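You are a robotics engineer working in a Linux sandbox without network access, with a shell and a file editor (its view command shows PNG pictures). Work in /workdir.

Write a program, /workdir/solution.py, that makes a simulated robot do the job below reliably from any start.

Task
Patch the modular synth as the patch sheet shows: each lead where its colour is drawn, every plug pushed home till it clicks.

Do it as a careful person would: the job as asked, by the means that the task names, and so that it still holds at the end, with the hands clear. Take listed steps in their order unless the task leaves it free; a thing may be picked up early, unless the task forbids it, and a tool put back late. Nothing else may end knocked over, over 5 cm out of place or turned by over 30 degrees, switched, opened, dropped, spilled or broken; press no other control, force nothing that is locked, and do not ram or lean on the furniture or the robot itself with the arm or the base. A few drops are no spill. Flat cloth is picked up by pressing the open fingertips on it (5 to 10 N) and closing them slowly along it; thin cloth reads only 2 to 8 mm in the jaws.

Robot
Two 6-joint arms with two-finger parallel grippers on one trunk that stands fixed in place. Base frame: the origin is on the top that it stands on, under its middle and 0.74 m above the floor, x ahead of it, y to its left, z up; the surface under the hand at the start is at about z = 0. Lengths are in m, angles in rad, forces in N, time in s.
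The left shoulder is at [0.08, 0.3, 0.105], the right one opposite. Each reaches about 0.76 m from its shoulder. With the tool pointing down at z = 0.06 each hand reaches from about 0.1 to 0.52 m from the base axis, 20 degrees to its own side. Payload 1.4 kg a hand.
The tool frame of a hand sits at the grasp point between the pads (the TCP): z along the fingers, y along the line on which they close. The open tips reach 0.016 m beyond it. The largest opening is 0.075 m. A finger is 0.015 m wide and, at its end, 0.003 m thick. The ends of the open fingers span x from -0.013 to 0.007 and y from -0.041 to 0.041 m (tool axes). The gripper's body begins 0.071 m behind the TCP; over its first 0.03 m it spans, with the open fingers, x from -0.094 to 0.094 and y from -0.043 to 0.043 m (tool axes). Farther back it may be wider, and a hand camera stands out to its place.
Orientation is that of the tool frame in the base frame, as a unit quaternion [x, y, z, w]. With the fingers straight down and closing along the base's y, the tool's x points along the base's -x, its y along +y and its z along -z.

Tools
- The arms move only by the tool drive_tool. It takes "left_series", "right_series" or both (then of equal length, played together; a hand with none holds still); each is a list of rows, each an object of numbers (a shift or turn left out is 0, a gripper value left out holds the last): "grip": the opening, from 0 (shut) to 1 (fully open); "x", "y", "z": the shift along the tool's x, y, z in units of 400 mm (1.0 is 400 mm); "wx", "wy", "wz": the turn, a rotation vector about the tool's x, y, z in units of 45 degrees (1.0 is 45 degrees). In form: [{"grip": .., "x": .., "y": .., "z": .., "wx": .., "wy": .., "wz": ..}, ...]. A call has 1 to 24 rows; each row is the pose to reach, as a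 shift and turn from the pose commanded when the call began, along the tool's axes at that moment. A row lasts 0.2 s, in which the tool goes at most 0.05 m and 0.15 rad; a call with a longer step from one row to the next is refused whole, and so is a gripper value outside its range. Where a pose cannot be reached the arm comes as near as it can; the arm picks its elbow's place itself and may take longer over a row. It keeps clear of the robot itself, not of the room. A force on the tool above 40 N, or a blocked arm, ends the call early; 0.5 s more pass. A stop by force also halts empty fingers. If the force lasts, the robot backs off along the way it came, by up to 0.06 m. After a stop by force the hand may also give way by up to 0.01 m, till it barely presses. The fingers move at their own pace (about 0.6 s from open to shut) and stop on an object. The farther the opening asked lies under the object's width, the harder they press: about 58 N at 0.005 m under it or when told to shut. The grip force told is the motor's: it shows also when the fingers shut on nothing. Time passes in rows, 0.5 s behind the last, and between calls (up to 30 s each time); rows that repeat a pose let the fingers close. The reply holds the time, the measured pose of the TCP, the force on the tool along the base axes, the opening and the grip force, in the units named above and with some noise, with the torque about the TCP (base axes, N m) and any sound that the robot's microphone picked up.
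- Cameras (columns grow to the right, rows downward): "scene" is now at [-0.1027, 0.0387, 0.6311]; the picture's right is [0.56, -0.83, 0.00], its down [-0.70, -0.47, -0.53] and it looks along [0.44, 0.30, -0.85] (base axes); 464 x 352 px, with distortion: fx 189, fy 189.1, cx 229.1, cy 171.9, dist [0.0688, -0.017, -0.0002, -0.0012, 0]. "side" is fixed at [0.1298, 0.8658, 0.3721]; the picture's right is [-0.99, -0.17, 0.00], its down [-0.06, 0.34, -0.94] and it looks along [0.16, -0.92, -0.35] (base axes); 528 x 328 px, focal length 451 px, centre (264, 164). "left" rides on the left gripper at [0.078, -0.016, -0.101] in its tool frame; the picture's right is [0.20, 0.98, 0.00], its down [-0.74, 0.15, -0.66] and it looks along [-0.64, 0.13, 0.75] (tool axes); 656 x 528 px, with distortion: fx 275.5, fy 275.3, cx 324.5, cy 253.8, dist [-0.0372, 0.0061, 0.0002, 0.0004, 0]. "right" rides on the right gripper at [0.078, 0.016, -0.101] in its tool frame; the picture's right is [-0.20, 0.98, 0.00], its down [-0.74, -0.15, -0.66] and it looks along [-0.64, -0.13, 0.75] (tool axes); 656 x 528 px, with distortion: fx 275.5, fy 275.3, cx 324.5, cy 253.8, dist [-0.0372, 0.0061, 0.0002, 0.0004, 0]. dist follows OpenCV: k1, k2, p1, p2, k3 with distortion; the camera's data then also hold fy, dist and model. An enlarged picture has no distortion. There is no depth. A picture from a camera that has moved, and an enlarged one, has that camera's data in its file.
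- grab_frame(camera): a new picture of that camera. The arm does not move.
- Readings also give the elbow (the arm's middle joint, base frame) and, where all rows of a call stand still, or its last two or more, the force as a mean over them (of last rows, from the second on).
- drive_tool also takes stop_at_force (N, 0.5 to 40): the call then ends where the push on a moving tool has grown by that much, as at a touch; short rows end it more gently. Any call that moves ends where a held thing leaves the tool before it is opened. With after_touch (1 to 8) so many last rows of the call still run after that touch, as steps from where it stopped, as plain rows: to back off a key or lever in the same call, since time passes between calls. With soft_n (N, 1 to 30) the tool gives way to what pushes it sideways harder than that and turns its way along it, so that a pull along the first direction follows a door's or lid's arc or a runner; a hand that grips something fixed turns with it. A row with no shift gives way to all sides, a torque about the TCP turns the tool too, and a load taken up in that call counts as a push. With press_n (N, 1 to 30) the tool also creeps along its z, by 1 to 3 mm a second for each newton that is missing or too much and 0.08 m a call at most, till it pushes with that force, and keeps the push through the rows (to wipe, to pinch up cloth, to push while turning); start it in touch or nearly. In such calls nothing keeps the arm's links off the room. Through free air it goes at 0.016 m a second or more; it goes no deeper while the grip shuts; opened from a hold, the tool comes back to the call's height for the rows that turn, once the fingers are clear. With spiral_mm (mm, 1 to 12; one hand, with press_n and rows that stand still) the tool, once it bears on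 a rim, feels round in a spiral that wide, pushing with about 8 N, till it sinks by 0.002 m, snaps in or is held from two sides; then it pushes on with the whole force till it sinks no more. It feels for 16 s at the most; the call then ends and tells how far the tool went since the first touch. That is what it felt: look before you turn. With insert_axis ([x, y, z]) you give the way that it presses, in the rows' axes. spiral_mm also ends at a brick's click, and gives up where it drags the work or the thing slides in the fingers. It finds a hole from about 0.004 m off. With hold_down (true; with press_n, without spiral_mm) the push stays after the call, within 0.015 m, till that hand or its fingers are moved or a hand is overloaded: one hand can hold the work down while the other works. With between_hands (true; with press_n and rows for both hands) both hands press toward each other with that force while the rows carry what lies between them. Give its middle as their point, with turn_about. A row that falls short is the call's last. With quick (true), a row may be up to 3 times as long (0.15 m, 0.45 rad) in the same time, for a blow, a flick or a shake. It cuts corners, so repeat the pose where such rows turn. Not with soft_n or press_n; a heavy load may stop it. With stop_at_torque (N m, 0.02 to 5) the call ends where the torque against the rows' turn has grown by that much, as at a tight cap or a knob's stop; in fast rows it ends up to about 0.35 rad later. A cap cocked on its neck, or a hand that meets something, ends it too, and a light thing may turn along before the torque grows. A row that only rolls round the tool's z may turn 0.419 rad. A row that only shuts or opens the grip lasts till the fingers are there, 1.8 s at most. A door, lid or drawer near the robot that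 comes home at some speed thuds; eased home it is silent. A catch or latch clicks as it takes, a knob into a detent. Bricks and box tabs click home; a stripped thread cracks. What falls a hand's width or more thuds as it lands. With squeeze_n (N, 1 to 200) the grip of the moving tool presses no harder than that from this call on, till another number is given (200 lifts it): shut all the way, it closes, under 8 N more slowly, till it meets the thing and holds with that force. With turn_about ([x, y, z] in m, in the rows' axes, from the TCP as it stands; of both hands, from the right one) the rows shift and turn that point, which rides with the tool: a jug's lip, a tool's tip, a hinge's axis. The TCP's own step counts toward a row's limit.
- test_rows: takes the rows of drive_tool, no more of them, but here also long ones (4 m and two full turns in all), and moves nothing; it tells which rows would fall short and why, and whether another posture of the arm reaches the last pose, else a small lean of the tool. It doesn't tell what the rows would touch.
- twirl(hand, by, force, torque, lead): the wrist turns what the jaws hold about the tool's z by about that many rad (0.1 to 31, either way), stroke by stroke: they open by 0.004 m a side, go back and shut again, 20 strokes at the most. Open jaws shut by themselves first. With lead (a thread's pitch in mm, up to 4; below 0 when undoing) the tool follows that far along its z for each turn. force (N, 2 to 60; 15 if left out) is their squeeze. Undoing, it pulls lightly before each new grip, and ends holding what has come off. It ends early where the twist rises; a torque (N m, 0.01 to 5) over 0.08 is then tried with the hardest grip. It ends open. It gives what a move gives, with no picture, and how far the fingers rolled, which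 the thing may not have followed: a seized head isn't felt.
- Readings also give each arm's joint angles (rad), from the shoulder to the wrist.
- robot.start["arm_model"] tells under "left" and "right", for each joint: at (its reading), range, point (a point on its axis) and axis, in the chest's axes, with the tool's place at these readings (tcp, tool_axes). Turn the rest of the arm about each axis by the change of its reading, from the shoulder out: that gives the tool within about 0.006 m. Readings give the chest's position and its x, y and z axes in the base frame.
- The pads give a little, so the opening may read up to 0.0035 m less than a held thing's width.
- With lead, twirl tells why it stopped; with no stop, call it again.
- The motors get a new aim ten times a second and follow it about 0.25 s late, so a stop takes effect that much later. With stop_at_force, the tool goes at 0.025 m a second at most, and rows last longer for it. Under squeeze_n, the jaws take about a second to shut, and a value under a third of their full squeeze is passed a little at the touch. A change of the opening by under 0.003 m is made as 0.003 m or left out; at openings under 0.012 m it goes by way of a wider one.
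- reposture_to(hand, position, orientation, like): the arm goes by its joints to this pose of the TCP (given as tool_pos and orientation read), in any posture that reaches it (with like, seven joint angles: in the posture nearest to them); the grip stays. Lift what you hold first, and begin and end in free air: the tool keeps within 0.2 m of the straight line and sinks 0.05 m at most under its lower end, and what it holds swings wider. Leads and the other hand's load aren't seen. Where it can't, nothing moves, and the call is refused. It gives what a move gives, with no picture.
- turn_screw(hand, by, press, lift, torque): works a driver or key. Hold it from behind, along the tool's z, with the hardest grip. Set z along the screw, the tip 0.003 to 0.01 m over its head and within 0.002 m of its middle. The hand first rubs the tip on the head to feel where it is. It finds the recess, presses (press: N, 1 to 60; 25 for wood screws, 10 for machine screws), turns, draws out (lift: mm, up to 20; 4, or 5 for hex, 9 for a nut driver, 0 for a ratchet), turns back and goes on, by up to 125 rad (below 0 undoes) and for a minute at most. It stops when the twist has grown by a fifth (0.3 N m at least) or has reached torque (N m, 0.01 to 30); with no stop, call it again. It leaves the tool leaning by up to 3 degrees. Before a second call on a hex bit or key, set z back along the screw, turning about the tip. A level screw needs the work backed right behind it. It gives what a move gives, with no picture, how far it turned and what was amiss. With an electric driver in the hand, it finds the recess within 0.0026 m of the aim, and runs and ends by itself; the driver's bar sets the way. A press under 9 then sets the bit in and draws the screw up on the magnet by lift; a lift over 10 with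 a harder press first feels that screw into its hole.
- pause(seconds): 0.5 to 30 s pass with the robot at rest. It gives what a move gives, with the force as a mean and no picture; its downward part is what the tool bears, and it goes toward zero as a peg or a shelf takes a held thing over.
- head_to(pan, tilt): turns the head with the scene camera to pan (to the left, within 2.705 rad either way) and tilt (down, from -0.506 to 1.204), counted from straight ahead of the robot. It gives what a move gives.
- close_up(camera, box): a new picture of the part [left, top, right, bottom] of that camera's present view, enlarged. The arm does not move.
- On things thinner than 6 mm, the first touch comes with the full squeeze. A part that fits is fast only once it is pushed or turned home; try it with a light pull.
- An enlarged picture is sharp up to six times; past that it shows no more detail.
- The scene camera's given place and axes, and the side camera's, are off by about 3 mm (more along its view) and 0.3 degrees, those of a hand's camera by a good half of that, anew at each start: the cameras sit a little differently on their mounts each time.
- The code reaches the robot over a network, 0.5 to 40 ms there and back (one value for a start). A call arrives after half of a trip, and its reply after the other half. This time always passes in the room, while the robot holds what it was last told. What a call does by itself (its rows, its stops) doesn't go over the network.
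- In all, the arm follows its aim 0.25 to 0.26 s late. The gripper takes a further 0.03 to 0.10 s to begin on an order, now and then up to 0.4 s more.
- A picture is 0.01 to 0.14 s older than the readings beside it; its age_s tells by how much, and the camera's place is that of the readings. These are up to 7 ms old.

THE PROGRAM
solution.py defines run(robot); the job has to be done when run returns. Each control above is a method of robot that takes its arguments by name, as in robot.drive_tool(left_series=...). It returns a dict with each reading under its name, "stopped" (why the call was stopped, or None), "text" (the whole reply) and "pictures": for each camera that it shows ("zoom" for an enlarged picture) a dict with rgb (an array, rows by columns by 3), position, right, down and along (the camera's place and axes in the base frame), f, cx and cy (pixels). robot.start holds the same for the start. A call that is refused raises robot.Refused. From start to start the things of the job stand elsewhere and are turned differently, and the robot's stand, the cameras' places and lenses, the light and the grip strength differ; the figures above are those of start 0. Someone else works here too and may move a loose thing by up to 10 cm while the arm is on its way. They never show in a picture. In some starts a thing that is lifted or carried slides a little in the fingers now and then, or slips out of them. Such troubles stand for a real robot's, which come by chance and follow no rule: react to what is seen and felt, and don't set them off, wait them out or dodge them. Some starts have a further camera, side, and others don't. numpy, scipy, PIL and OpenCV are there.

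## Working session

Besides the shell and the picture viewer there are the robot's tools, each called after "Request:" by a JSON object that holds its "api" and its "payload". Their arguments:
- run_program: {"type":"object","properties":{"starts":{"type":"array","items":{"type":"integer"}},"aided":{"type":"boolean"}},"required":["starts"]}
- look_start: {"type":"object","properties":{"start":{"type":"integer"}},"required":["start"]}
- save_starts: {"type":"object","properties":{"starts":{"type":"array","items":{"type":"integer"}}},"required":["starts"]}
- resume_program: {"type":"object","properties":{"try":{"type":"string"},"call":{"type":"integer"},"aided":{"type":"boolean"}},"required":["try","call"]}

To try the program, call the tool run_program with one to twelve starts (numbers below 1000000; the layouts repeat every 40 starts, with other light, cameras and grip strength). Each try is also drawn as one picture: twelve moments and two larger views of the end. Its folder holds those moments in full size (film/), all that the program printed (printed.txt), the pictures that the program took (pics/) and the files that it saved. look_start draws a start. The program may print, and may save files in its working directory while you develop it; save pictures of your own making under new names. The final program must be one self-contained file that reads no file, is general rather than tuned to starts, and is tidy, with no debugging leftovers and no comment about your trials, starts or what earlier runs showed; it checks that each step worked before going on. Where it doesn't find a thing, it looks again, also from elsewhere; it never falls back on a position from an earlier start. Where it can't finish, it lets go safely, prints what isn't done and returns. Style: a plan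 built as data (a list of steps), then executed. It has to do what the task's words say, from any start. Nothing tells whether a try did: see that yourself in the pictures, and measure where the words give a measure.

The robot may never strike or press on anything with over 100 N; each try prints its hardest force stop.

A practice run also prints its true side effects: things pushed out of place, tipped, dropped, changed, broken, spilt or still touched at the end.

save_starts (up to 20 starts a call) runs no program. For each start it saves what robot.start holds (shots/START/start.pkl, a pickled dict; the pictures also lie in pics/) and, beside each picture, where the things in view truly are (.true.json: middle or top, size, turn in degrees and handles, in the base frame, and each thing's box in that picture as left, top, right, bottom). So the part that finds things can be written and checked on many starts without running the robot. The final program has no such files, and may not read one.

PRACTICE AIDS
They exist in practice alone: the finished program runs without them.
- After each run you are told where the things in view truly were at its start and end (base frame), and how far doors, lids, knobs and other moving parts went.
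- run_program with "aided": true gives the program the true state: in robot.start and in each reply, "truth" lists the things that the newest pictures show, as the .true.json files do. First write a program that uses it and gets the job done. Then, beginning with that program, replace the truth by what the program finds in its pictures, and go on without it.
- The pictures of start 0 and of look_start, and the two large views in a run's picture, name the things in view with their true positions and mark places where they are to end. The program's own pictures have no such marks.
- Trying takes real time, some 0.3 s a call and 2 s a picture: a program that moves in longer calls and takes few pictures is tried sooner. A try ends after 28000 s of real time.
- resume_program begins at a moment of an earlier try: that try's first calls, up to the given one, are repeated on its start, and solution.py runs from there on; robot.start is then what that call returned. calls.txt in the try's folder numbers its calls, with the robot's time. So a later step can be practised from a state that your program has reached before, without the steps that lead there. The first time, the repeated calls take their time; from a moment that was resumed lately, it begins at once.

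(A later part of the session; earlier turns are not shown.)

```bash
cd /workdir; ls; ls src dev runs; wc -l src/*; cat src/a_base.py src/b_panel.py
```

```text
dev
pics
runs
shots
solution.py
src
start0
dev:
__pycache__
arm.py
build.py
c1.py
c2.py
c3.py
c4.py
c5.py
c6.py
c7.py
crop.py
ids.py
k1.py
k2.py
k3.py
k4.py
k5.py
k6.py
kin.py
lay.py
lib.py
main.py
mont.py
panel.py
pics.py
plug.py
see.py
show.py
st1.py
st2.py
t1.py
t2.py
t3.py
t4.py
v

runs:
003_start0
004_start0
005_start0
006_start0
007_start0
008_start0
009_start0
010_start0
010_start1
011_start0
012_start0
013_start0
014_start0
015_start0
016_start0
017_start0
018_start0
019_start0
020_start0
021_start0
022_start0
023_start0
023_start11
023_start2
023_start25
023_start5
023_start9
024_start0
025_start0
026_start1
026_start2
026_start3
026_start4
026_start5
026_start6

src:
a_base.py
b_panel.py
c_plug.py
d_table.py
e_arm.py
f_job.py
z_debug.py
  154 src/a_base.py
  151 src/b_panel.py
  105 src/c_plug.py
   88 src/d_table.py
  191 src/e_arm.py
  412 src/f_job.py
   70 src/z_debug.py
 1171 total
"""Patch the modular synth as its patch sheet shows.

A plug lies flat on the table but has to be pushed in along the fingers, so each one changes hands twice:
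the left hand picks it up, the right hand holds it by its pin, and the left hand takes it again from behind
and pushes it home. Every approach is steered by the camera of the hand that makes it.
"""
from contextlib import suppress

import cv2
import numpy as np
from scipy import ndimage as ndi
from scipy.spatial.transform import Rotation

# ---------------------------------------------------------------- geometry

MM = 1e-3
UP = np.array([0.0, 0.0, 1.0])
inv = np.linalg.inv
norm = np.linalg.norm


def unit(v):
    return np.asarray(v, float) / norm(v)


def rot(vector):
    return cv2.Rodrigues(np.asarray(vector, float))[0]


def rotvec(R):
    return Rotation.from_matrix(R).as_rotvec()


def heading(degrees):
    return np.array([np.cos(np.radians(degrees)), np.sin(np.radians(degrees)), 0.0])


def axes(z, x):
    """The rotation with this z axis whose x axis is nearest to x."""
    z = unit(z)
    x = unit(x - z * np.dot(x, z))
    return np.c_[x, np.cross(z, x), z]


def pose(R, place=(0, 0, 0), point=(0, 0, 0)):
    """The pose with rotation R that has its own `point` at `place`."""
    M = np.eye(4)
    M[:3, :3], M[:3, 3] = R, place - R @ point
    return M


def shifted(M, by):
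    return pose(M[:3, :3], M[:3, 3] + by)


def apply(M, points):
    return np.asarray(points, float) @ M[:3, :3].T + M[:3, 3]


def nudged(M, x):
    return M @ pose(rot(x[3:]), x[:3])


def between(A, B, t):
    return pose(A[:3, :3] @ rot(rotvec(A[:3, :3].T @ B[:3, :3]) * t), A[:3, 3] * (1 - t) + B[:3, 3] * t)


def apart(A, B):
    return norm(A[:3, 3] - B[:3, 3]), norm(rotvec(A[:3, :3].T @ B[:3, :3]))


def solve_pose(M, residuals, weights, damping):
    """A few reweighted Gauss-Newton steps on the first len(damping) freedoms of the pose M."""
    n = len(damping)
    for _ in range(5):
        e = residuals(M)
        J = np.stack([(residuals(nudged(M, d)) - e) / 1e-5 for d in np.eye(6)[:n] * 1e-5], 1)
        w = weights(e)
        x = np.linalg.solve(J.T @ (J * w[:, None]) + np.diag(damping), -J.T @ (w * e))
        M = nudged(M, np.r_[x, np.zeros(6 - n)])
    return M


# ---------------------------------------------------------------- pictures

COLOURS = ("red", "green", "blue", "yellow")


def sample(image, uv, outside=0.0):
    uv = np.asarray(uv, np.float32)
    return cv2.remap(image, uv[..., 0], uv[..., 1], cv2.INTER_LINEAR, borderValue=outside)


class Picture:
    def __init__(self, data, cast=1.0, error=0.0):
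        self.rgb = data["rgb"].astype(np.float32)
        self.cast = cast
        self.position = np.array(data["position"], float) - error
        self.R = Rotation.from_matrix(np.c_[data["right"], data["down"], data["along"]]).as_matrix()
        self.f = np.array([data["f"], data.get("fy", data["f"])], float)
        self.centre = np.array([data["cx"], data["cy"]], float)
        self.dist = np.array(data.get("dist", np.zeros(5)), float)
        self.size = np.array(self.rgb.shape[1::-1])
        self.tints = {}

    def depth(self, points):
        return (points - self.position) @ self.R[:, 2]

    def scale(self, point):
        """Pixels per millimetre at this point."""
        return self.f[0] * MM / max(self.depth(point), 0.02)

    def project(self, points):
        d = (np.asarray(points, float) - self.position) @ self.R
        x = np.clip(d[..., :2] / np.maximum(d[..., 2:], 1e-3), -2, 2)
        k1, k2, p1, p2 = self.dist[:4]
        a, b = x[..., :1], x[..., 1:]
        r2 = a * a + b * b
        x = x * (1 + k1 * r2 + k2 * r2 ** 2) + np.concatenate(
            [2 * p1 * a * b + p2 * (r2 + 2 * a * a), p1 * (r2 + 2 * b * b) + 2 * p2 * a * b], -1)
        return x * self.f + self.centre

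    def point_at(self, uv, depth):
        x = cv2.undistortPoints(((uv - self.centre) / self.f).reshape(1, 1, 2), np.eye(3), self.dist)
        return self.position + self.R @ np.r_[x.ravel(), 1] * depth

    def table_colour(self):
        """The commonest colour of the table top, which serves as this camera's neutral."""
        table = np.dstack(np.meshgrid(np.linspace(0.15, 0.37, 60), np.linspace(-0.42, 0.42, 200), 0))
        pixels = sample(self.rgb, self.project(table)).reshape(-1, 3) + 4
        ratio = np.log(pixels / pixels[:, 1:2])[(pixels[:, 1] > 50) & (pixels.max(1) < 250)]
        cast = np.array([0.03, 0.0, -0.35])
        for radius in (0.3, 0.15, 0.1):
            near = norm(ratio - cast, axis=1) < radius
            if near.sum() > 30:
                cast = np.median(ratio[near], 0)
        return np.exp(cast).astype(np.float32)

    def tint(self, colour):
        """How much each pixel has this colour: about 1 on a lead, 0 on anything neutral."""
        if colour not in self.tints:
            r, g, b = cv2.split(cv2.GaussianBlur((self.rgb + 4) / self.cast, (0, 0), 0.7))
            if colour == "red":
                excess = (r - np.maximum(g, b)) / 0.68
            elif colour == "green":
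                excess = (g - np.maximum(r, b)) / 0.52
            elif colour == "blue":
                excess = (b - np.maximum(r, 0.9 * g)) / 0.6
            else:
                excess = (g - b - 2 * np.maximum(0, 0.7 * r - g) - 2 * np.maximum(0, g - r)) / 0.5
            self.tints[colour] = np.clip(excess / (np.maximum(np.maximum(r, g), b) + 12), 0, 1)
        return self.tints[colour]


# ---------------------------------------------------------------- the panel and its drawing on the sheet
# Panel frame: origin in the middle of the face, x to the right, y up the slope, z out of it. Layout in mm.

JACKS = {
    "sequencer pitch": (-123, -6), "oscillator pitch": (-67, -6), "filter cutoff": (11, -6),
    "wobbler sine": (67, -6), "sequencer gate": (-101, -42), "oscillator sub": (-69.5, -42),
    "oscillator pulse": (-42.5, -42), "filter in": (-13.5, -42), "filter out": (13.5, -42),
    "wobbler ramp": (56, -42), "output in": (112, -42),
}
MODULES = range(-112, 113, 56)
KNOBS = [(u, 32) for u in MODULES]
SCREWS = [(u + du, v) for u in MODULES for du in (-21, 21) for v in (-61, 61)]
PANEL_SLOPE, PANEL_HEIGHT = 45, 0.0754
JACK_RADIUS = 5.7


def on_panel(uv, height=0.0):
    uv = np.asarray(uv, float) * MM
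    return np.concatenate([uv, np.full(uv.shape[:-1] + (1,), height)], -1)


def is_dark(u):
    return (abs(u) > 28) & (abs(u) < 84)


def facing_robot(place, slope):
    """A panel frame at this place that leans back from the robot."""
    up = rot([0, -np.radians(slope), 0])[:, 0]
    return pose(np.c_[[0, -1, 0], up, np.cross([0, -1, 0], up)], place)


def panel_edges():
    """Rows of (u, v, direction toward the light side, weight) along the edges on the panel."""
    edges = []
    for u in (-84, -28, 28, 84):
        side = 1 if is_dark(u - 1) else -1
        edges += [(u + 0.4 * side, v, side, 0, 1.0) for v in range(-60, 61, 3)]
    for u in range(-136, 137, 3):
        if not is_dark(u - 2) and not is_dark(u + 2):
            edges += [(u, -64, 0, 1, 0.5), (u, 64, 0, -1, 0.5)]
    for (u, v), radius, n in [(c, JACK_RADIUS, 16) for c in JACKS.values()] + [(c, 2.3, 8) for c in SCREWS]:
        side = -1 if is_dark(u) else 1
        for a in np.arange(n) * 2 * np.pi / n:
            edges.append((u + radius * np.cos(a), v + radius * np.sin(a), side * np.cos(a), side * np.sin(a), 1.0))
    return np.array(edges)


def panel_grid(cell, margin=0):
    half_u, half_v = 146 + margin, 70 + margin
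    return np.dstack(np.meshgrid(np.arange(-half_u, half_u, cell) + cell / 2,
                                 np.arange(half_v, -half_v, -cell) - cell / 2))


def panel_image(cell, on_paper):
    grid = panel_grid(cell)
    u, v = grid[..., 0], grid[..., 1]
    image = np.where(is_dark(u), 0.15, 1.0)
    image[(abs(u) > 140) | (abs(v) > 64)] = 1.25 if on_paper else 0.15
    for centre in JACKS.values():
        image[norm(grid - centre, axis=2) < JACK_RADIUS] = 0.7
    for centre in KNOBS:
        image[norm(grid - centre, axis=2) < 9] = 0.35 if on_paper else 0.1
    return image.astype(np.float32)


def search_panel(picture, guess, reach, turns, scales, on_paper=False, cell=2.0):
    """The best match of the panel's pattern within `reach` mm of the guess, and its score."""
    def slopes(image):
        image = cv2.GaussianBlur(image, (0, 0), 1.0)
        return cv2.Sobel(image, -1, 1, 0) / 8, cv2.Sobel(image, -1, 0, 1) / 8

    grey = cv2.GaussianBlur(np.log(picture.rgb.mean(2) + 12), (0, 0), 0.8)
    pattern = slopes(panel_image(cell, on_paper))
    n = int(reach / cell)
    grid = panel_grid(cell, n * cell)
    best, best_score = guess, -1
    for turn in turns:
        M = guess @ pose(rot(UP * np.radians(turn)))
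        for scale in scales:
            seen = slopes(sample(grey, picture.project(apply(M, on_panel(grid * scale))), np.nan))
            strength = np.hypot(*seen) + 0.06
            match = sum(cv2.matchTemplate(np.nan_to_num(s / strength), p, cv2.TM_CCORR)
                        for s, p in zip(seen, pattern)) / np.hypot(*pattern).sum()
            _, score, _, (i, j) = cv2.minMaxLoc(match)
            if score > best_score:
                middle = apply(M, on_panel(np.array([i - n, n - j]) * cell * scale))
                best = pose(M[:3, :3], picture.position + (middle - picture.position) / scale)
                best_score = score
    return best, best_score


def fit_panel(picture, M):
    """The panel's pose refined on its edges, and the share of the edges that agree with it."""
    grey = cv2.GaussianBlur(picture.rgb.mean(2), (0, 0), 0.6)
    edges = panel_edges()
    points, normals = on_panel(edges[:, :2]), on_panel(edges[:, 2:4])
    rows = np.arange(len(edges))
    for span in (7, 5, 3, 2, 1.2, 1.0):
        t, dt = np.linspace(-span, span, 41, retstep=True)
        profile = sample(grey, picture.project(apply(M, points[:, None] + normals[:, None] * t[:, None])), np.nan)
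        seen = ~np.isnan(profile).any(1)
        profile = np.nan_to_num(profile)
        rise = np.gradient(ndi.gaussian_filter1d(profile, 0.3 / dt, axis=1, mode="nearest"), axis=1) / dt
        i = np.clip((rise * np.exp(-0.5 * (t / span) ** 2)).argmax(1), 1, 39)
        before, peak, after = rise[rows, i - 1], rise[rows, i], rise[rows, i + 1]
        contrast = peak / (profile.mean(1) + 20)
        seen &= (peak >= before) & (peak >= after) & (contrast > 0.04)
        offset = t[i] + dt * np.clip(0.5 * (before - after) / np.minimum(before - 2 * peak + after, -1e-6), -1, 1)
        found = points + normals * offset[:, None]
        hit = picture.project(apply(M, found))
        along = picture.project(apply(M, found + 0.3 * np.cross(normals, UP))) - hit
        across = along[:, ::-1] * [1, -1] / (norm(along, axis=1, keepdims=True) + 1e-9) / picture.scale(M[:3, 3])
        trust = seen * edges[:, 4] * np.clip(contrast / 0.15, 0, 1)

        def residuals(M):
            return ((picture.project(apply(M, points)) - hit) * across).sum(1)

        M = solve_pose(M, residuals, lambda e: trust / (1 + (4 * e / span) ** 2) ** 2, [1e3] * 3 + [10] * 3)
    return M, np.mean(seen & (abs(residuals(M)) < 0.4))


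def read_sheet(picture, panel):
    """{colour: its two jacks} as the sheet behind the synth shows it, or None if it can't be read for sure."""
    above = apply(panel, on_panel((0, 190), -0.02))
    matches = [search_panel(picture, facing_robot(above, slope), 170, (-8, -4, 0, 4, 8),
                            np.arange(0.96, 1.35, 0.05), on_paper=True) for slope in (60, 75)]
    drawing = max(matches, key=lambda match: match[1])[0]
    grid = panel_grid(0.5, 8)
    uv = picture.project(apply(drawing, on_panel(grid)))
    names, places = list(JACKS), np.array(list(JACKS.values()), float)
    patch, discs, jacks = {}, [], []
    for colour in COLOURS:
        thickness = ndi.distance_transform_edt(sample(picture.tint(colour), uv) > 0.4)
        thickness[(abs(grid[..., 1] + 24) > 32)] = 0
        labels, count = ndi.label(thickness > max(7, 0.75 * thickness.max()))
        found = [grid[labels == k + 1].mean(0) for k in range(count)]
        nearest = [norm(places - disc, axis=1).argmin() for disc in found]
        if count == 2:
            patch[colour] = [names[k] for k in nearest]
            discs += found
            jacks += nearest
        elif count:
            return None
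    if len(set(jacks)) < max(len(jacks), 6):
        return None
    H = cv2.findHomography(np.array(discs), places[jacks])[0]
    if H is None or norm(cv2.perspectiveTransform(np.array([discs]), H)[0] - places[jacks], axis=1).max() > 3:
        return None
    return patch
```

```bash
cd /workdir; cat src/c_plug.py src/d_table.py
```

```text
# ---------------------------------------------------------------- plugs
# Plug frame: origin at the shoulder, where the pin leaves the body; z toward the pin's tip.

def rings(*sections):
    """Points on circles about the z axis, each given as (z, radius) in mm."""
    a = np.arange(48) * np.pi / 24
    return np.vstack([np.c_[r * np.cos(a), r * np.sin(a), np.full(48, z)] for z, r in sections]) * MM


BODY = rings((0, 5.15), (-0.8, 5.88), (-25.2, 5.88), (-26, 5.15))
TAPER = rings((-26, 4.1), (-36, 2.6))
PLUG_RADIUS = 5.9 * MM
PLUG_TIP, PLUG_MIDDLE, PLUG_TAIL = UP * 14 * MM, UP * -13 * MM, UP * -36 * MM


def plug_at(shoulder, direction):
    return pose(axes(direction, np.eye(3)[np.argmin(np.abs(direction))]), shoulder)


def filled(shape, *outlines):
    """A mask of the convex hulls of these sets of pixel positions."""
    mask = np.zeros(shape, np.uint8)
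    for uv in outlines:
        cv2.fillConvexPoly(mask, cv2.convexHull((uv * 16).astype(np.int32)), 1, 8, 4)
    return mask.astype(np.float32)


def outline(picture, M):
    """Points of the plug that lie on its outline in the picture, with the outline's outward normals."""
    hulls = []
    for part in (BODY, TAPER):
        uv = picture.project(apply(M, part)).astype(np.float32)
        corners = cv2.convexHull(uv, returnPoints=False)[:, 0]
        hulls.append((part[corners], uv[corners]))
    spacing = max(cv2.arcLength(hulls[0][1], True) / 140, 0.1)
    points, normals = [], []
    for (part, uv), (_, other) in zip(hulls, hulls[::-1]):
        sides = np.roll(uv, -1, 0) - uv
        lengths = norm(sides, axis=1) + 1e-9
        starts = np.r_[0, np.cumsum(lengths)]
        s = np.arange(0, starts[-1] - 1e-3, spacing)
        j = np.searchsorted(starts, s, side="right") - 1
        x = part[j] + (np.roll(part, -1, 0) - part)[j] * ((s - starts[j]) / lengths[j])[:, None]
        free = [cv2.pointPolygonTest(other, (u, v), True) < -spacing for u, v in picture.project(apply(M, x))]
        keep = np.array(free, bool) & (x[:, 2] > PLUG_TAIL[2] + MM)
        points.append(x[keep])
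        normals.append((sides[j, ::-1] * [1, -1] / lengths[j, None])[keep])
    return np.vstack(points), np.vstack(normals)


def fit_plug(picture, colour, M, turn, depth, length=0.04):
    """The plug's pose refined on the outline of its front `length`, and the share of it that agrees.

    `turn` (rad) and `depth` (m) tell how far the pose may be off in direction and in distance from the camera.
    """
    tint, rgb = picture.tint(colour), cv2.GaussianBlur(picture.rgb, (0, 0), 0.7)
    first, ray = M, unit(M[:3, 3] - picture.position)
    for span in (4, 3, 2, 1.2, 0.8, 0.6):
        points, normals = outline(picture, M)
        front = points[:, 2] > -length
        points, normals = points[front], normals[front]
        if len(points) < 10:
            return first, 0.0
        scale = picture.scale(M[:3, 3])
        half = max(span * scale, 2.5)
        t, dt = np.linspace(-half, half, 41, retstep=True)
        uv = picture.project(apply(M, points))
        lines = uv[:, None] + normals[:, None] * t[:, None]
        profile = sample(tint, lines, np.nan)
        k = max(1, round(max(1.5, 0.3 * scale) / dt))
        padded = np.pad(np.nan_to_num(profile), ((0, 0), (k, k)), mode="edge")
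        drop = padded[:, :-2 * k] - padded[:, 2 * k:]
        i = (ndi.gaussian_filter1d(drop, k / 2, axis=1) * np.exp(-0.5 * (t / half) ** 2)).argmax(1)
        seen = ~np.isnan(profile).any(1) & (drop[np.arange(len(i)), i] > 0.22) & (i > 0) & (i < 40)
        edge = (np.gradient(sample(rgb, lines), axis=1) ** 2).sum(2) ** 2
        edge *= abs(t - t[i][:, None]) <= max(2, 0.25 * scale)
        hit = uv + normals * (edge @ t / (edge.sum(1) + 1e-9))[:, None]

        def residuals(M):
            return np.r_[((picture.project(apply(M, points)) - hit) * normals).sum(1) / scale,
                         0.5 * np.cross(M[:3, 2], first[:3, 2]) / turn, 0.5 * (M[:3, 3] - first[:3, 3]) @ ray / depth]

        def weights(e):
            return np.r_[seen / (1 + (e[:-4] / (0.3 * span)) ** 2) ** 2, np.ones(4)]

        M = solve_pose(M, residuals, weights, [3e3] * 3 + [3] * 2)
    return M, np.mean(seen & (abs(residuals(M)[:-4]) < 0.35))


def spot_plug(picture, colour, guess, reach):
    """The guess, shifted across the view onto the most plug-like patch of colour within about `reach`."""
    middle, n = apply(guess, PLUG_MIDDLE), 45
    scale = picture.scale(middle)
    k = min(1.0, 1.5 / scale)
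    tint = cv2.resize(np.clip(picture.tint(colour) / 0.6, 0, 1), None, fx=k, fy=k, interpolation=cv2.INTER_AREA)
    centre = picture.project(middle) * k
    body = filled((2 * n + 1, 2 * n + 1), picture.project(apply(guess, BODY)) * k - centre + n)
    rim = cv2.dilate(body, np.ones((7, 7))) - body
    match = cv2.matchTemplate(np.pad(tint, n), body / (body.sum() + 1) - 0.6 * rim / (rim.sum() + 1), cv2.TM_CCORR)
    v, u = np.indices(match.shape)
    match -= 0.15 * ((u - centre[0]) ** 2 + (v - centre[1]) ** 2) / (reach / MM * scale * k) ** 2
    best = np.unravel_index(match.argmax(), match.shape)[::-1]
    return shifted(guess, picture.point_at(np.array(best) / k, picture.depth(middle)) - middle), match.max()


# ---------------------------------------------------------------- what lies on the table

class TableMap:
    """The table in front of the robot seen from above, a cell to the millimetre: one layer for each colour."""
    CORNER, SHAPE = np.array([0.07, -0.22]), (490, 800)

    def __init__(self, pictures, panel, plugged):
        self.eye = pictures[0].position
        cells = self.place(np.moveaxis(np.indices(self.SHAPE), 0, -1))
        self.layers = {colour: np.zeros(self.SHAPE, np.float32) for colour in COLOURS}
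        inset = np.zeros(self.SHAPE)
        for picture in pictures:
            uv = picture.project(cells)
            margin = np.minimum(uv, picture.size - 1 - uv).min(2)
            better, inset = margin > inset, np.maximum(inset, margin)
            for colour, layer in self.layers.items():
                layer[better] = sample(picture.tint(colour), uv)[better]
        synth = apply(panel, [(u, v, h) for u in (-0.154, 0.154) for v, h in ((-0.066, 0.004), (0.07, 0.004))])
        hidden = [np.vstack([synth, synth * [1, 1, 0]])] + [apply(M, np.vstack([BODY, TAPER]) * 1.2) for M in plugged]
        self.open = 1 - filled(self.SHAPE, *[self.shadow(points) for points in hidden])
        for layer in self.layers.values():
            layer *= self.open
            full = np.clip(cv2.blur(layer, (7, 7)).max(), 0.6, 1)
            layer[:] = np.clip((layer / full - 0.45) / 0.3, 0, 1)

    def place(self, cells):
        xy = self.CORNER + np.asarray(cells) * MM
        return np.concatenate([xy, np.full(xy.shape[:-1] + (1,), PLUG_RADIUS)], -1)

    def shadow(self, points):
        """The map's (column, row) that these points cover for the camera."""
        rays = points - self.eye
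        xy = self.eye[:2] + rays[..., :2] * (PLUG_RADIUS - self.eye[2]) / rays[..., 2:]
        return ((xy - self.CORNER) / MM)[..., ::-1]

    def plugs(self, colour):
        """Poses of the plugs of this colour, the clearest first."""
        layer, found = self.layers[colour], []
        thick = cv2.blur(layer, (9, 9))
        while thick.max() > 0.55 and len(found) < 12:
            cell = np.array(np.unravel_index(thick.argmax(), self.SHAPE))
            score, M = self.match_plug(layer, cell)
            found.append((score, M))
            cv2.circle(thick, cell[::-1].tolist(), 6, 0, -1)
            if score > 0.5:
                thick *= 1 - filled(self.SHAPE, self.shadow(apply(M, np.vstack([BODY, TAPER]))))
        plugs = []
        for score, M in sorted(found, key=lambda item: -item[0]):
            middle = apply(M, PLUG_MIDDLE)
            offsets = [apply(inv(other), middle) - PLUG_MIDDLE for _, other in plugs]
            if score > 0.5 and all(norm(d[:2]) > 0.009 or abs(d[2]) > 0.028 for d in offsets):
                plugs.append((score, M))
        self.scores = [round(s, 2) for s, _ in plugs], [round(s, 2) for s, _ in found]  #D
        return [M for _, M in plugs]

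    def match_plug(self, layer, cell, n=42, reach=14):
        patch = cv2.getRectSubPix(layer, (2 * (n + reach) + 1,) * 2, cell[::-1].astype(float).tolist())
        best = (-1, None)
        for angle in range(0, 360, 6):
            M = pose(axes(heading(angle), UP), self.place(cell), PLUG_MIDDLE)
            body, tail, core, nose = [filled((2 * n + 1,) * 2, self.shadow(apply(M, part)) - cell[::-1] + n)
                                      for part in (BODY, TAPER, BODY * [0.4, 0.4, 1], rings((2, 4), (12, 4)))]
            tail, nose = tail * (1 - body), nose * (1 - body)
            rim = cv2.dilate(body, np.ones((7, 7))) * (1 - body) * (1 - tail)
            pattern = sum(weight * part / (part.sum() + 1)
                          for weight, part in ((1.2, body), (-0.4, core), (0.2, tail), (-0.5, rim), (-0.2, nose)))
            _, score, _, (column, row) = cv2.minMaxLoc(cv2.matchTemplate(patch, pattern, cv2.TM_CCORR))
            if score > best[0]:
                best = (score, shifted(M, np.array([row - reach, column - reach, 0]) * MM))
        return best

    def covers(self, upper, lower):
        """Whether one lead lies across the other: then it bridges gaps in that one."""
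        lead, top = [(self.layers[colour] > 0.5).astype(np.uint8) for colour in (lower, upper)]
        core = cv2.erode(lead, np.ones((3, 3))) > 0
        bridges = cv2.dilate(top, np.ones((21, 21))) & cv2.dilate(lead, np.ones((31, 31)))
        pieces = [(np.bincount(ndi.label(mask, np.ones((3, 3)))[0][core]) > 10).sum() for mask in (lead, lead | bridges)]
        return pieces[0] > pieces[1]

    def middle(self, colour):
        return self.place(ndi.center_of_mass(cv2.erode(self.layers[colour], np.ones((3, 3))) + 1e-9))

    def room(self, colour):
        """For each cell, how far it is from the synth and from leads of other colours."""
        taken = sum(layer for c, layer in self.layers.items() if c != colour) + (1 - self.open)
        return ndi.distance_transform_edt(taken < 0.5) * MM
```

```bash
cd /workdir; cat src/e_arm.py src/z_debug.py
```

```text
# ---------------------------------------------------------------- the arms

JOINTS = [0, 1, 3, 4, 5, 6]
FRICTION_LAG = np.array([8, 13, 18, 22, 14, 13]) * 1e-3
FULL_OPENING = 0.075
GRASP = np.array([0.002, 0, 0.012])
FINGERTIP = 0.0175


class Setback(Exception):
    """A step didn't work; the text tells what was seen or felt."""


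class Arm:
    """One arm with its camera. Its joints trail their aim by a lag that is learned and allowed for."""

    def __init__(self, job, name):
        self.job, self.name = job, name
        self.side = 1 if name == "left" else -1
        start = job.reply
        model, chest = start["arm_model"][name], np.array(start["chest position"])
        self.zero = np.array(model["at"])[JOINTS]
        self.limits = np.array(model["range"])[JOINTS].T
        self.pivots = np.array(model["point"])[JOINTS] + chest
        self.axes = np.array([unit(model["axis"][j]) for j in JOINTS])
        self.home = pose(Rotation.from_matrix(np.array(model["tool_axes"]).T).as_matrix(), model["tcp"] + chest)
        self.mount = np.array([0.0777, -0.016 * self.side, -0.1006])
        self.first_view = Picture(start["pictures"][name])
        self.first_pose = self.pose()
        self.camera_error = self.first_view.position - apply(self.first_pose, self.mount)
        self.cast = self.first_view.table_colour()
        self.lag = np.c_[np.zeros(6), FRICTION_LAG]
        self.doubt = np.tile(np.diag([0.015, 0.005]) ** 2, (6, 1, 1))
        self.aim = self.joints()

    def pose(self):
        reply = self.job.reply
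        return pose(Rotation.from_quat(reply[self.name + "_orientation"]).as_matrix(), reply[self.name + "_tool_pos"])

    def opening(self):
        return self.job.reply[self.name + "_gripper_width"]

    def joints(self):
        return self.solve(self.pose(), np.array(self.job.reply[self.name + "_joint angles"])[JOINTS])[0]

    def forward(self, q, with_axes=False):
        M, pivots, axes_ = np.eye(4), [], []
        for pivot, axis, angle in zip(self.pivots, self.axes, q - self.zero):
            pivots.append(apply(M, pivot))
            axes_.append(M[:3, :3] @ axis)
            M = M @ pose(rot(axis * angle), pivot, pivot)
        return (M @ self.home, np.array(pivots), np.array(axes_)) if with_axes else M @ self.home

    def solve(self, M, q):
        """Joint angles near q for the pose M, and how far they keep from their limits (below 0: out of reach)."""
        for _ in range(30):
            now, pivots, axes_ = self.forward(q, True)
            error = np.r_[M[:3, 3] - now[:3, 3], 0.2 * rotvec(M[:3, :3] @ now[:3, :3].T)]
            if norm(error) < 2e-5:
                break
            J = np.r_[np.cross(axes_, now[:3, 3] - pivots).T, 0.2 * axes_.T]
            dq = J.T @ np.linalg.solve(J @ J.T + 1e-5 * np.eye(6), error)
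            q = q + dq * min(1, 0.4 / abs(dq).max())
        q = np.r_[q[:5], (q[5] + np.pi) % (2 * np.pi) - np.pi]
        return q, min((q - self.limits[0]).min(), (self.limits[1] - q).min()) if norm(error) < 1e-3 else -1.0

    def reach(self, M):
        return max((self.solve(M, self.zero + change) for change in (0, np.array([0, -0.5, 0.7, -1.5, 0, 0]))),
                   key=lambda solution: solution[1])

    def drive(self, rows, **options):
        """After a stop, the robot takes the measured poses of both arms as their aims."""
        reply = self.job.call("drive_tool", **{self.name + "_series": rows}, **options)
        self.job.heard += "".join(line for line in reply["text"].splitlines() if line.startswith("heard"))
        if reply["stopped"]:
            for arm in (self.job.left, self.job.right):
                arm.aim = arm.joints()
                arm.doubt[:, 0, 0] += 0.005 ** 2
        return reply

    def press(self, force, **options):
        """Push along the fingers with this force, and end with a stop so that the arm's aim is known again."""
        if not self.drive([{}] * 3, press_n=force, **options)["stopped"]:
            self.job.note("no stop", self.job.reply["left_ft_force"], self.job.reply["text"][-200:].split("\n")[-2:])  #D
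            self.drive([{"z": 0.03}], stop_at_force=1)
            self.aim = self.joints()
        self.job.note("press", [l[:70] for l in self.job.reply["text"].split("\n") if not l.startswith(("left_", "right_", "chest", "head", "time", "left joints"))], self.job.reply["left_ft_force"])  #D

    def follow(self, path, in_touch=False):
        """Go through these joint angles."""
        first = q = self.joints()
        lead = np.clip((self.aim - q - self.lag[:, 0]) / self.lag[:, 1], -1, 1)
        poses = [self.forward(self.aim)]
        for next_q in path:
            lead, q = np.clip(lead + 10 * (next_q - q) / self.lag[:, 1], -1, 1), next_q
            aim = q + self.lag[:, 0] + lead * self.lag[:, 1]
            A, B = poses[-1], self.forward(aim)
            distance, angle = apart(A, B)
            n = int(max(distance / 0.045, angle / 0.13)) + 1
            poses += [between(A, B, (i + 1) / n) for i in range(n)]
        poses += poses[-1:]
        self.aim = aim
        for i in range(0, len(poses) - 1, 24):
            steps = [inv(poses[i]) @ M for M in poses[i + 1:i + 25]]
            rows = [dict(zip(("x", "y", "z", "wx", "wy", "wz"),
                             np.r_[M[:3, 3] / 0.4, rotvec(M[:3, :3]) / (np.pi / 4)].tolist())) for M in steps]
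            reply = self.drive(rows)
            if reply["stopped"]:
                raise Setback(f"the {self.name} arm was stopped: {reply['stopped']}")
        self.job.trace(self, q)  #D
        if not in_touch:
            self.learn_lag(lead, norm(q - first))

    def learn_lag(self, lead, travelled):
        """A Kalman step on each joint's offset and friction lag, from where the joint came to rest."""
        self.doubt += np.diag([0.006, 0.003]) ** 2 * min(travelled + 0.1, 1)
        for j, seen in enumerate(self.aim - self.joints()):
            if abs(lead[j]) == 1:
                h = np.array([1, lead[j]])
                gain = self.doubt[j] @ h / (h @ self.doubt[j] @ h + 0.004 ** 2)
                self.lag[j] += gain * (seen - h @ self.lag[j])
                self.doubt[j] -= np.outer(gain, h @ self.doubt[j])
        self.lag[:, 1] = np.clip(self.lag[:, 1], 0.5 * FRICTION_LAG, 2 * FRICTION_LAG)

    def move(self, target, step=0.015, in_touch=False):
        """Go to this pose on a straight line."""
        now, path = self.pose(), [self.joints()]
        distance, angle = apart(now, target)
        n = int(max(distance / step, angle / 0.09)) + 1
        for i in range(n):
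            q, margin = self.solve(between(now, target, (i + 1) / n), path[-1])
            if margin <= -1:
                raise Setback(f"a pose is out of the {self.name} arm's reach")
            path.append(np.clip(q, self.limits[0] + 0.04, self.limits[1] - 0.04))
        self.follow(path[1:], in_touch)

    def shift(self, by, **options):
        self.move(shifted(self.pose(), by), **options)

    def travel(self, target, anchor=None):
        """Go to this pose by the joints, bowing the way as far as it takes to keep clear and a lead slack."""
        first, (last, margin) = self.joints(), self.reach(target)
        if margin < 0:
            raise Setback(f"a pose is out of the {self.name} arm's reach")
        distance, angle = apart(self.pose(), target)
        n = int(max(distance / 0.03, angle / 0.1, abs(last - first).max() / 0.11)) + 2
        t = np.linspace(0, 1, n + 1)[:, None]
        routes = []
        for bow in BOWS:
            path = first + (last - first) * t + np.sin(np.pi * t) * np.r_[0, bow, 0, 0]
            path[1:] = np.clip(path[1:], self.limits[0] + 0.05, self.limits[1] - 0.05)
            poses = [self.forward(q) for q in path]
            room = np.array([min(self.job.clearance(self, M, self.opening()),
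                                 1 if anchor is None else LEAD_REACH + 0.03 - norm(M[:3, 3] - anchor)) for M in poses])
            wanted = np.minimum(0.03, np.minimum(room[0] + 0.04 * t[:, 0], room[-1] + 0.04 * (1 - t[:, 0])) - 0.002)
            routes.append(((room - wanted).min(), path))
            if routes[-1][0] >= 0:
                break
        self.job.note("route", self.name, len(routes), round(max(r[0] for r in routes), 3))  #D
        self.follow(max(routes, key=lambda route: route[0])[1][1:])

    def grip(self, opening):
        """Open or shut the fingers; tells where they came to rest."""
        self.drive([{"grip": opening / FULL_OPENING}] * 2)
        self.doubt[:, 0, 0] += 0.005 ** 2
        self.job.note("grip", self.name, opening, self.opening())  #D
        return self.opening()

    def view(self):
        return Picture(self.job.robot.grab_frame(camera=self.name)["pictures"][self.name], self.cast, self.camera_error)

    def close_view(self, point, radius):
        point = apply(self.first_pose @ inv(self.pose()), point)
        return Picture(self.job.close_up(self.name, self.first_view, point, radius), self.cast, self.camera_error)

    def hull(self, opening):
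        """Balls (x, y, z, radius) in the tool frame that cover the fingers, and balls for the rest of the hand."""
        half = opening / MM / 2
        fingers = [(x, side * (half + y), z, r) for side in (-1, 1) for x, y, z, r in (
            (0, 1, 12, 5), (-22, 3, -4, 7), (-41, 6, -21, 9), (-60, 9, -38, 10), (0, 4, -14, 8), (2, 14, -44, 14))]
        body = [(x, y, z, 16) for x, z in ((-74, -60), (-78, -86), (-38, -60), (10, -62)) for y in (-32, 0, 32)]
        body += [(0, 0, z, 40) for z in (-110, -150, -190)]
        body += [(85, -16 * self.side, -105, 18), (55, -11 * self.side, -85, 10)]
        return np.array(fingers) * MM, np.array(body) * MM


BOWS = sorted((np.array([a, b, c]) for a in (0, -0.15, -0.35, 0.15) for b in (0, -0.15, -0.35, 0.2)
               for c in (0, -0.3, 0.3)), key=norm)
LEAD_REACH = 0.29




import os, traceback, pickle
np.set_printoptions(precision=3, suppress=True, linewidth=200)
_log = open("trace.txt", "a", buffering=1)
_n = [0, 0]


def _fmt(a):
    if isinstance(a, np.ndarray):
        return str(a.round(1) if abs(a).max() > 1.5 else a.round(3))
    return str(a).replace("np.float64", "").replace("array", "")


def _note(self, *args, picture=None, plug=None, panel=None, table=None):
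    tag = ""
    if picture is not None or table is not None:
        _n[0] += 1
        tag = f"<{_n[0]:03d}>"
        os.makedirs("dbg", exist_ok=True)
        if picture is not None:
            im = picture.rgb.astype(np.uint8).copy()
            if plug is not None:
                for part in (BODY, TAPER, rings((0, 1.75), (13, 1.75), (14, 0.6))):
                    cv2.polylines(im, [(cv2.convexHull(picture.project(apply(plug, part)).astype(np.float32)) * 16).astype(np.int32)], True, (255, 0, 255), 1, cv2.LINE_AA, 4)
            if panel is not None:
                for uv in picture.project(apply(panel, on_panel(list(JACKS.values())))):
                    cv2.circle(im, tuple((uv * 16).astype(int).tolist()), 24, (0, 255, 255), -1, cv2.LINE_AA, 4)
        else:
            tm = self.table
            im = sum(tm.layers[c][..., None] * np.array(col) for c, col in zip(COLOURS, ((255, 0, 0), (0, 255, 0), (60, 100, 255), (255, 255, 0))))
            im = np.clip(im + (1 - tm.open[..., None]) * 50, 0, 255).astype(np.uint8)
            for P in table:
                a, b = tm.shadow(apply(P, [PLUG_TAIL, PLUG_TIP])).astype(int)
                cv2.arrowedLine(im, tuple(a.tolist()), tuple(b.tolist()), (255, 255, 255), 1)
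            im = im[::-1, ::-1].copy()
        cv2.imwrite(f"dbg/{_n[0]:03d}.jpg", im[:, :, ::-1])
    print(f"[{_n[1]}] {self.reply['time_s']}", tag, *[_fmt(a) for a in args], file=_log)


def _trace(self, arm, q):
    r = self.reply
    extra = [l for l in r["text"].split("\n") if not l.startswith(("left_", "right_", "chest", "head", "time_s", "left joints allow", "right joints allow"))]
    _note(self, "  ", arm.name, arm.pose()[:3, 3], "err", ((arm.pose()[:3, 3] - arm.forward(q)[:3, 3]) * 1000).round(1).tolist(), "F", r[arm.name + "_ft_force"], "w", arm.opening(), *extra)


class _Counted:
    def __init__(self, robot):
        self._robot = robot

    def __getattr__(self, name):
        f = getattr(self._robot, name)
        if name in ("start", "Refused"):
            return f

        def g(**k):
            _n[1] += 1
            return f(**k)
        return g


Job.note, Job.trace = _note, _trace
_run = run


def run(robot):
    try:
        _run(_Counted(robot))
    except Exception:
        print(traceback.format_exc()[-600:])
```

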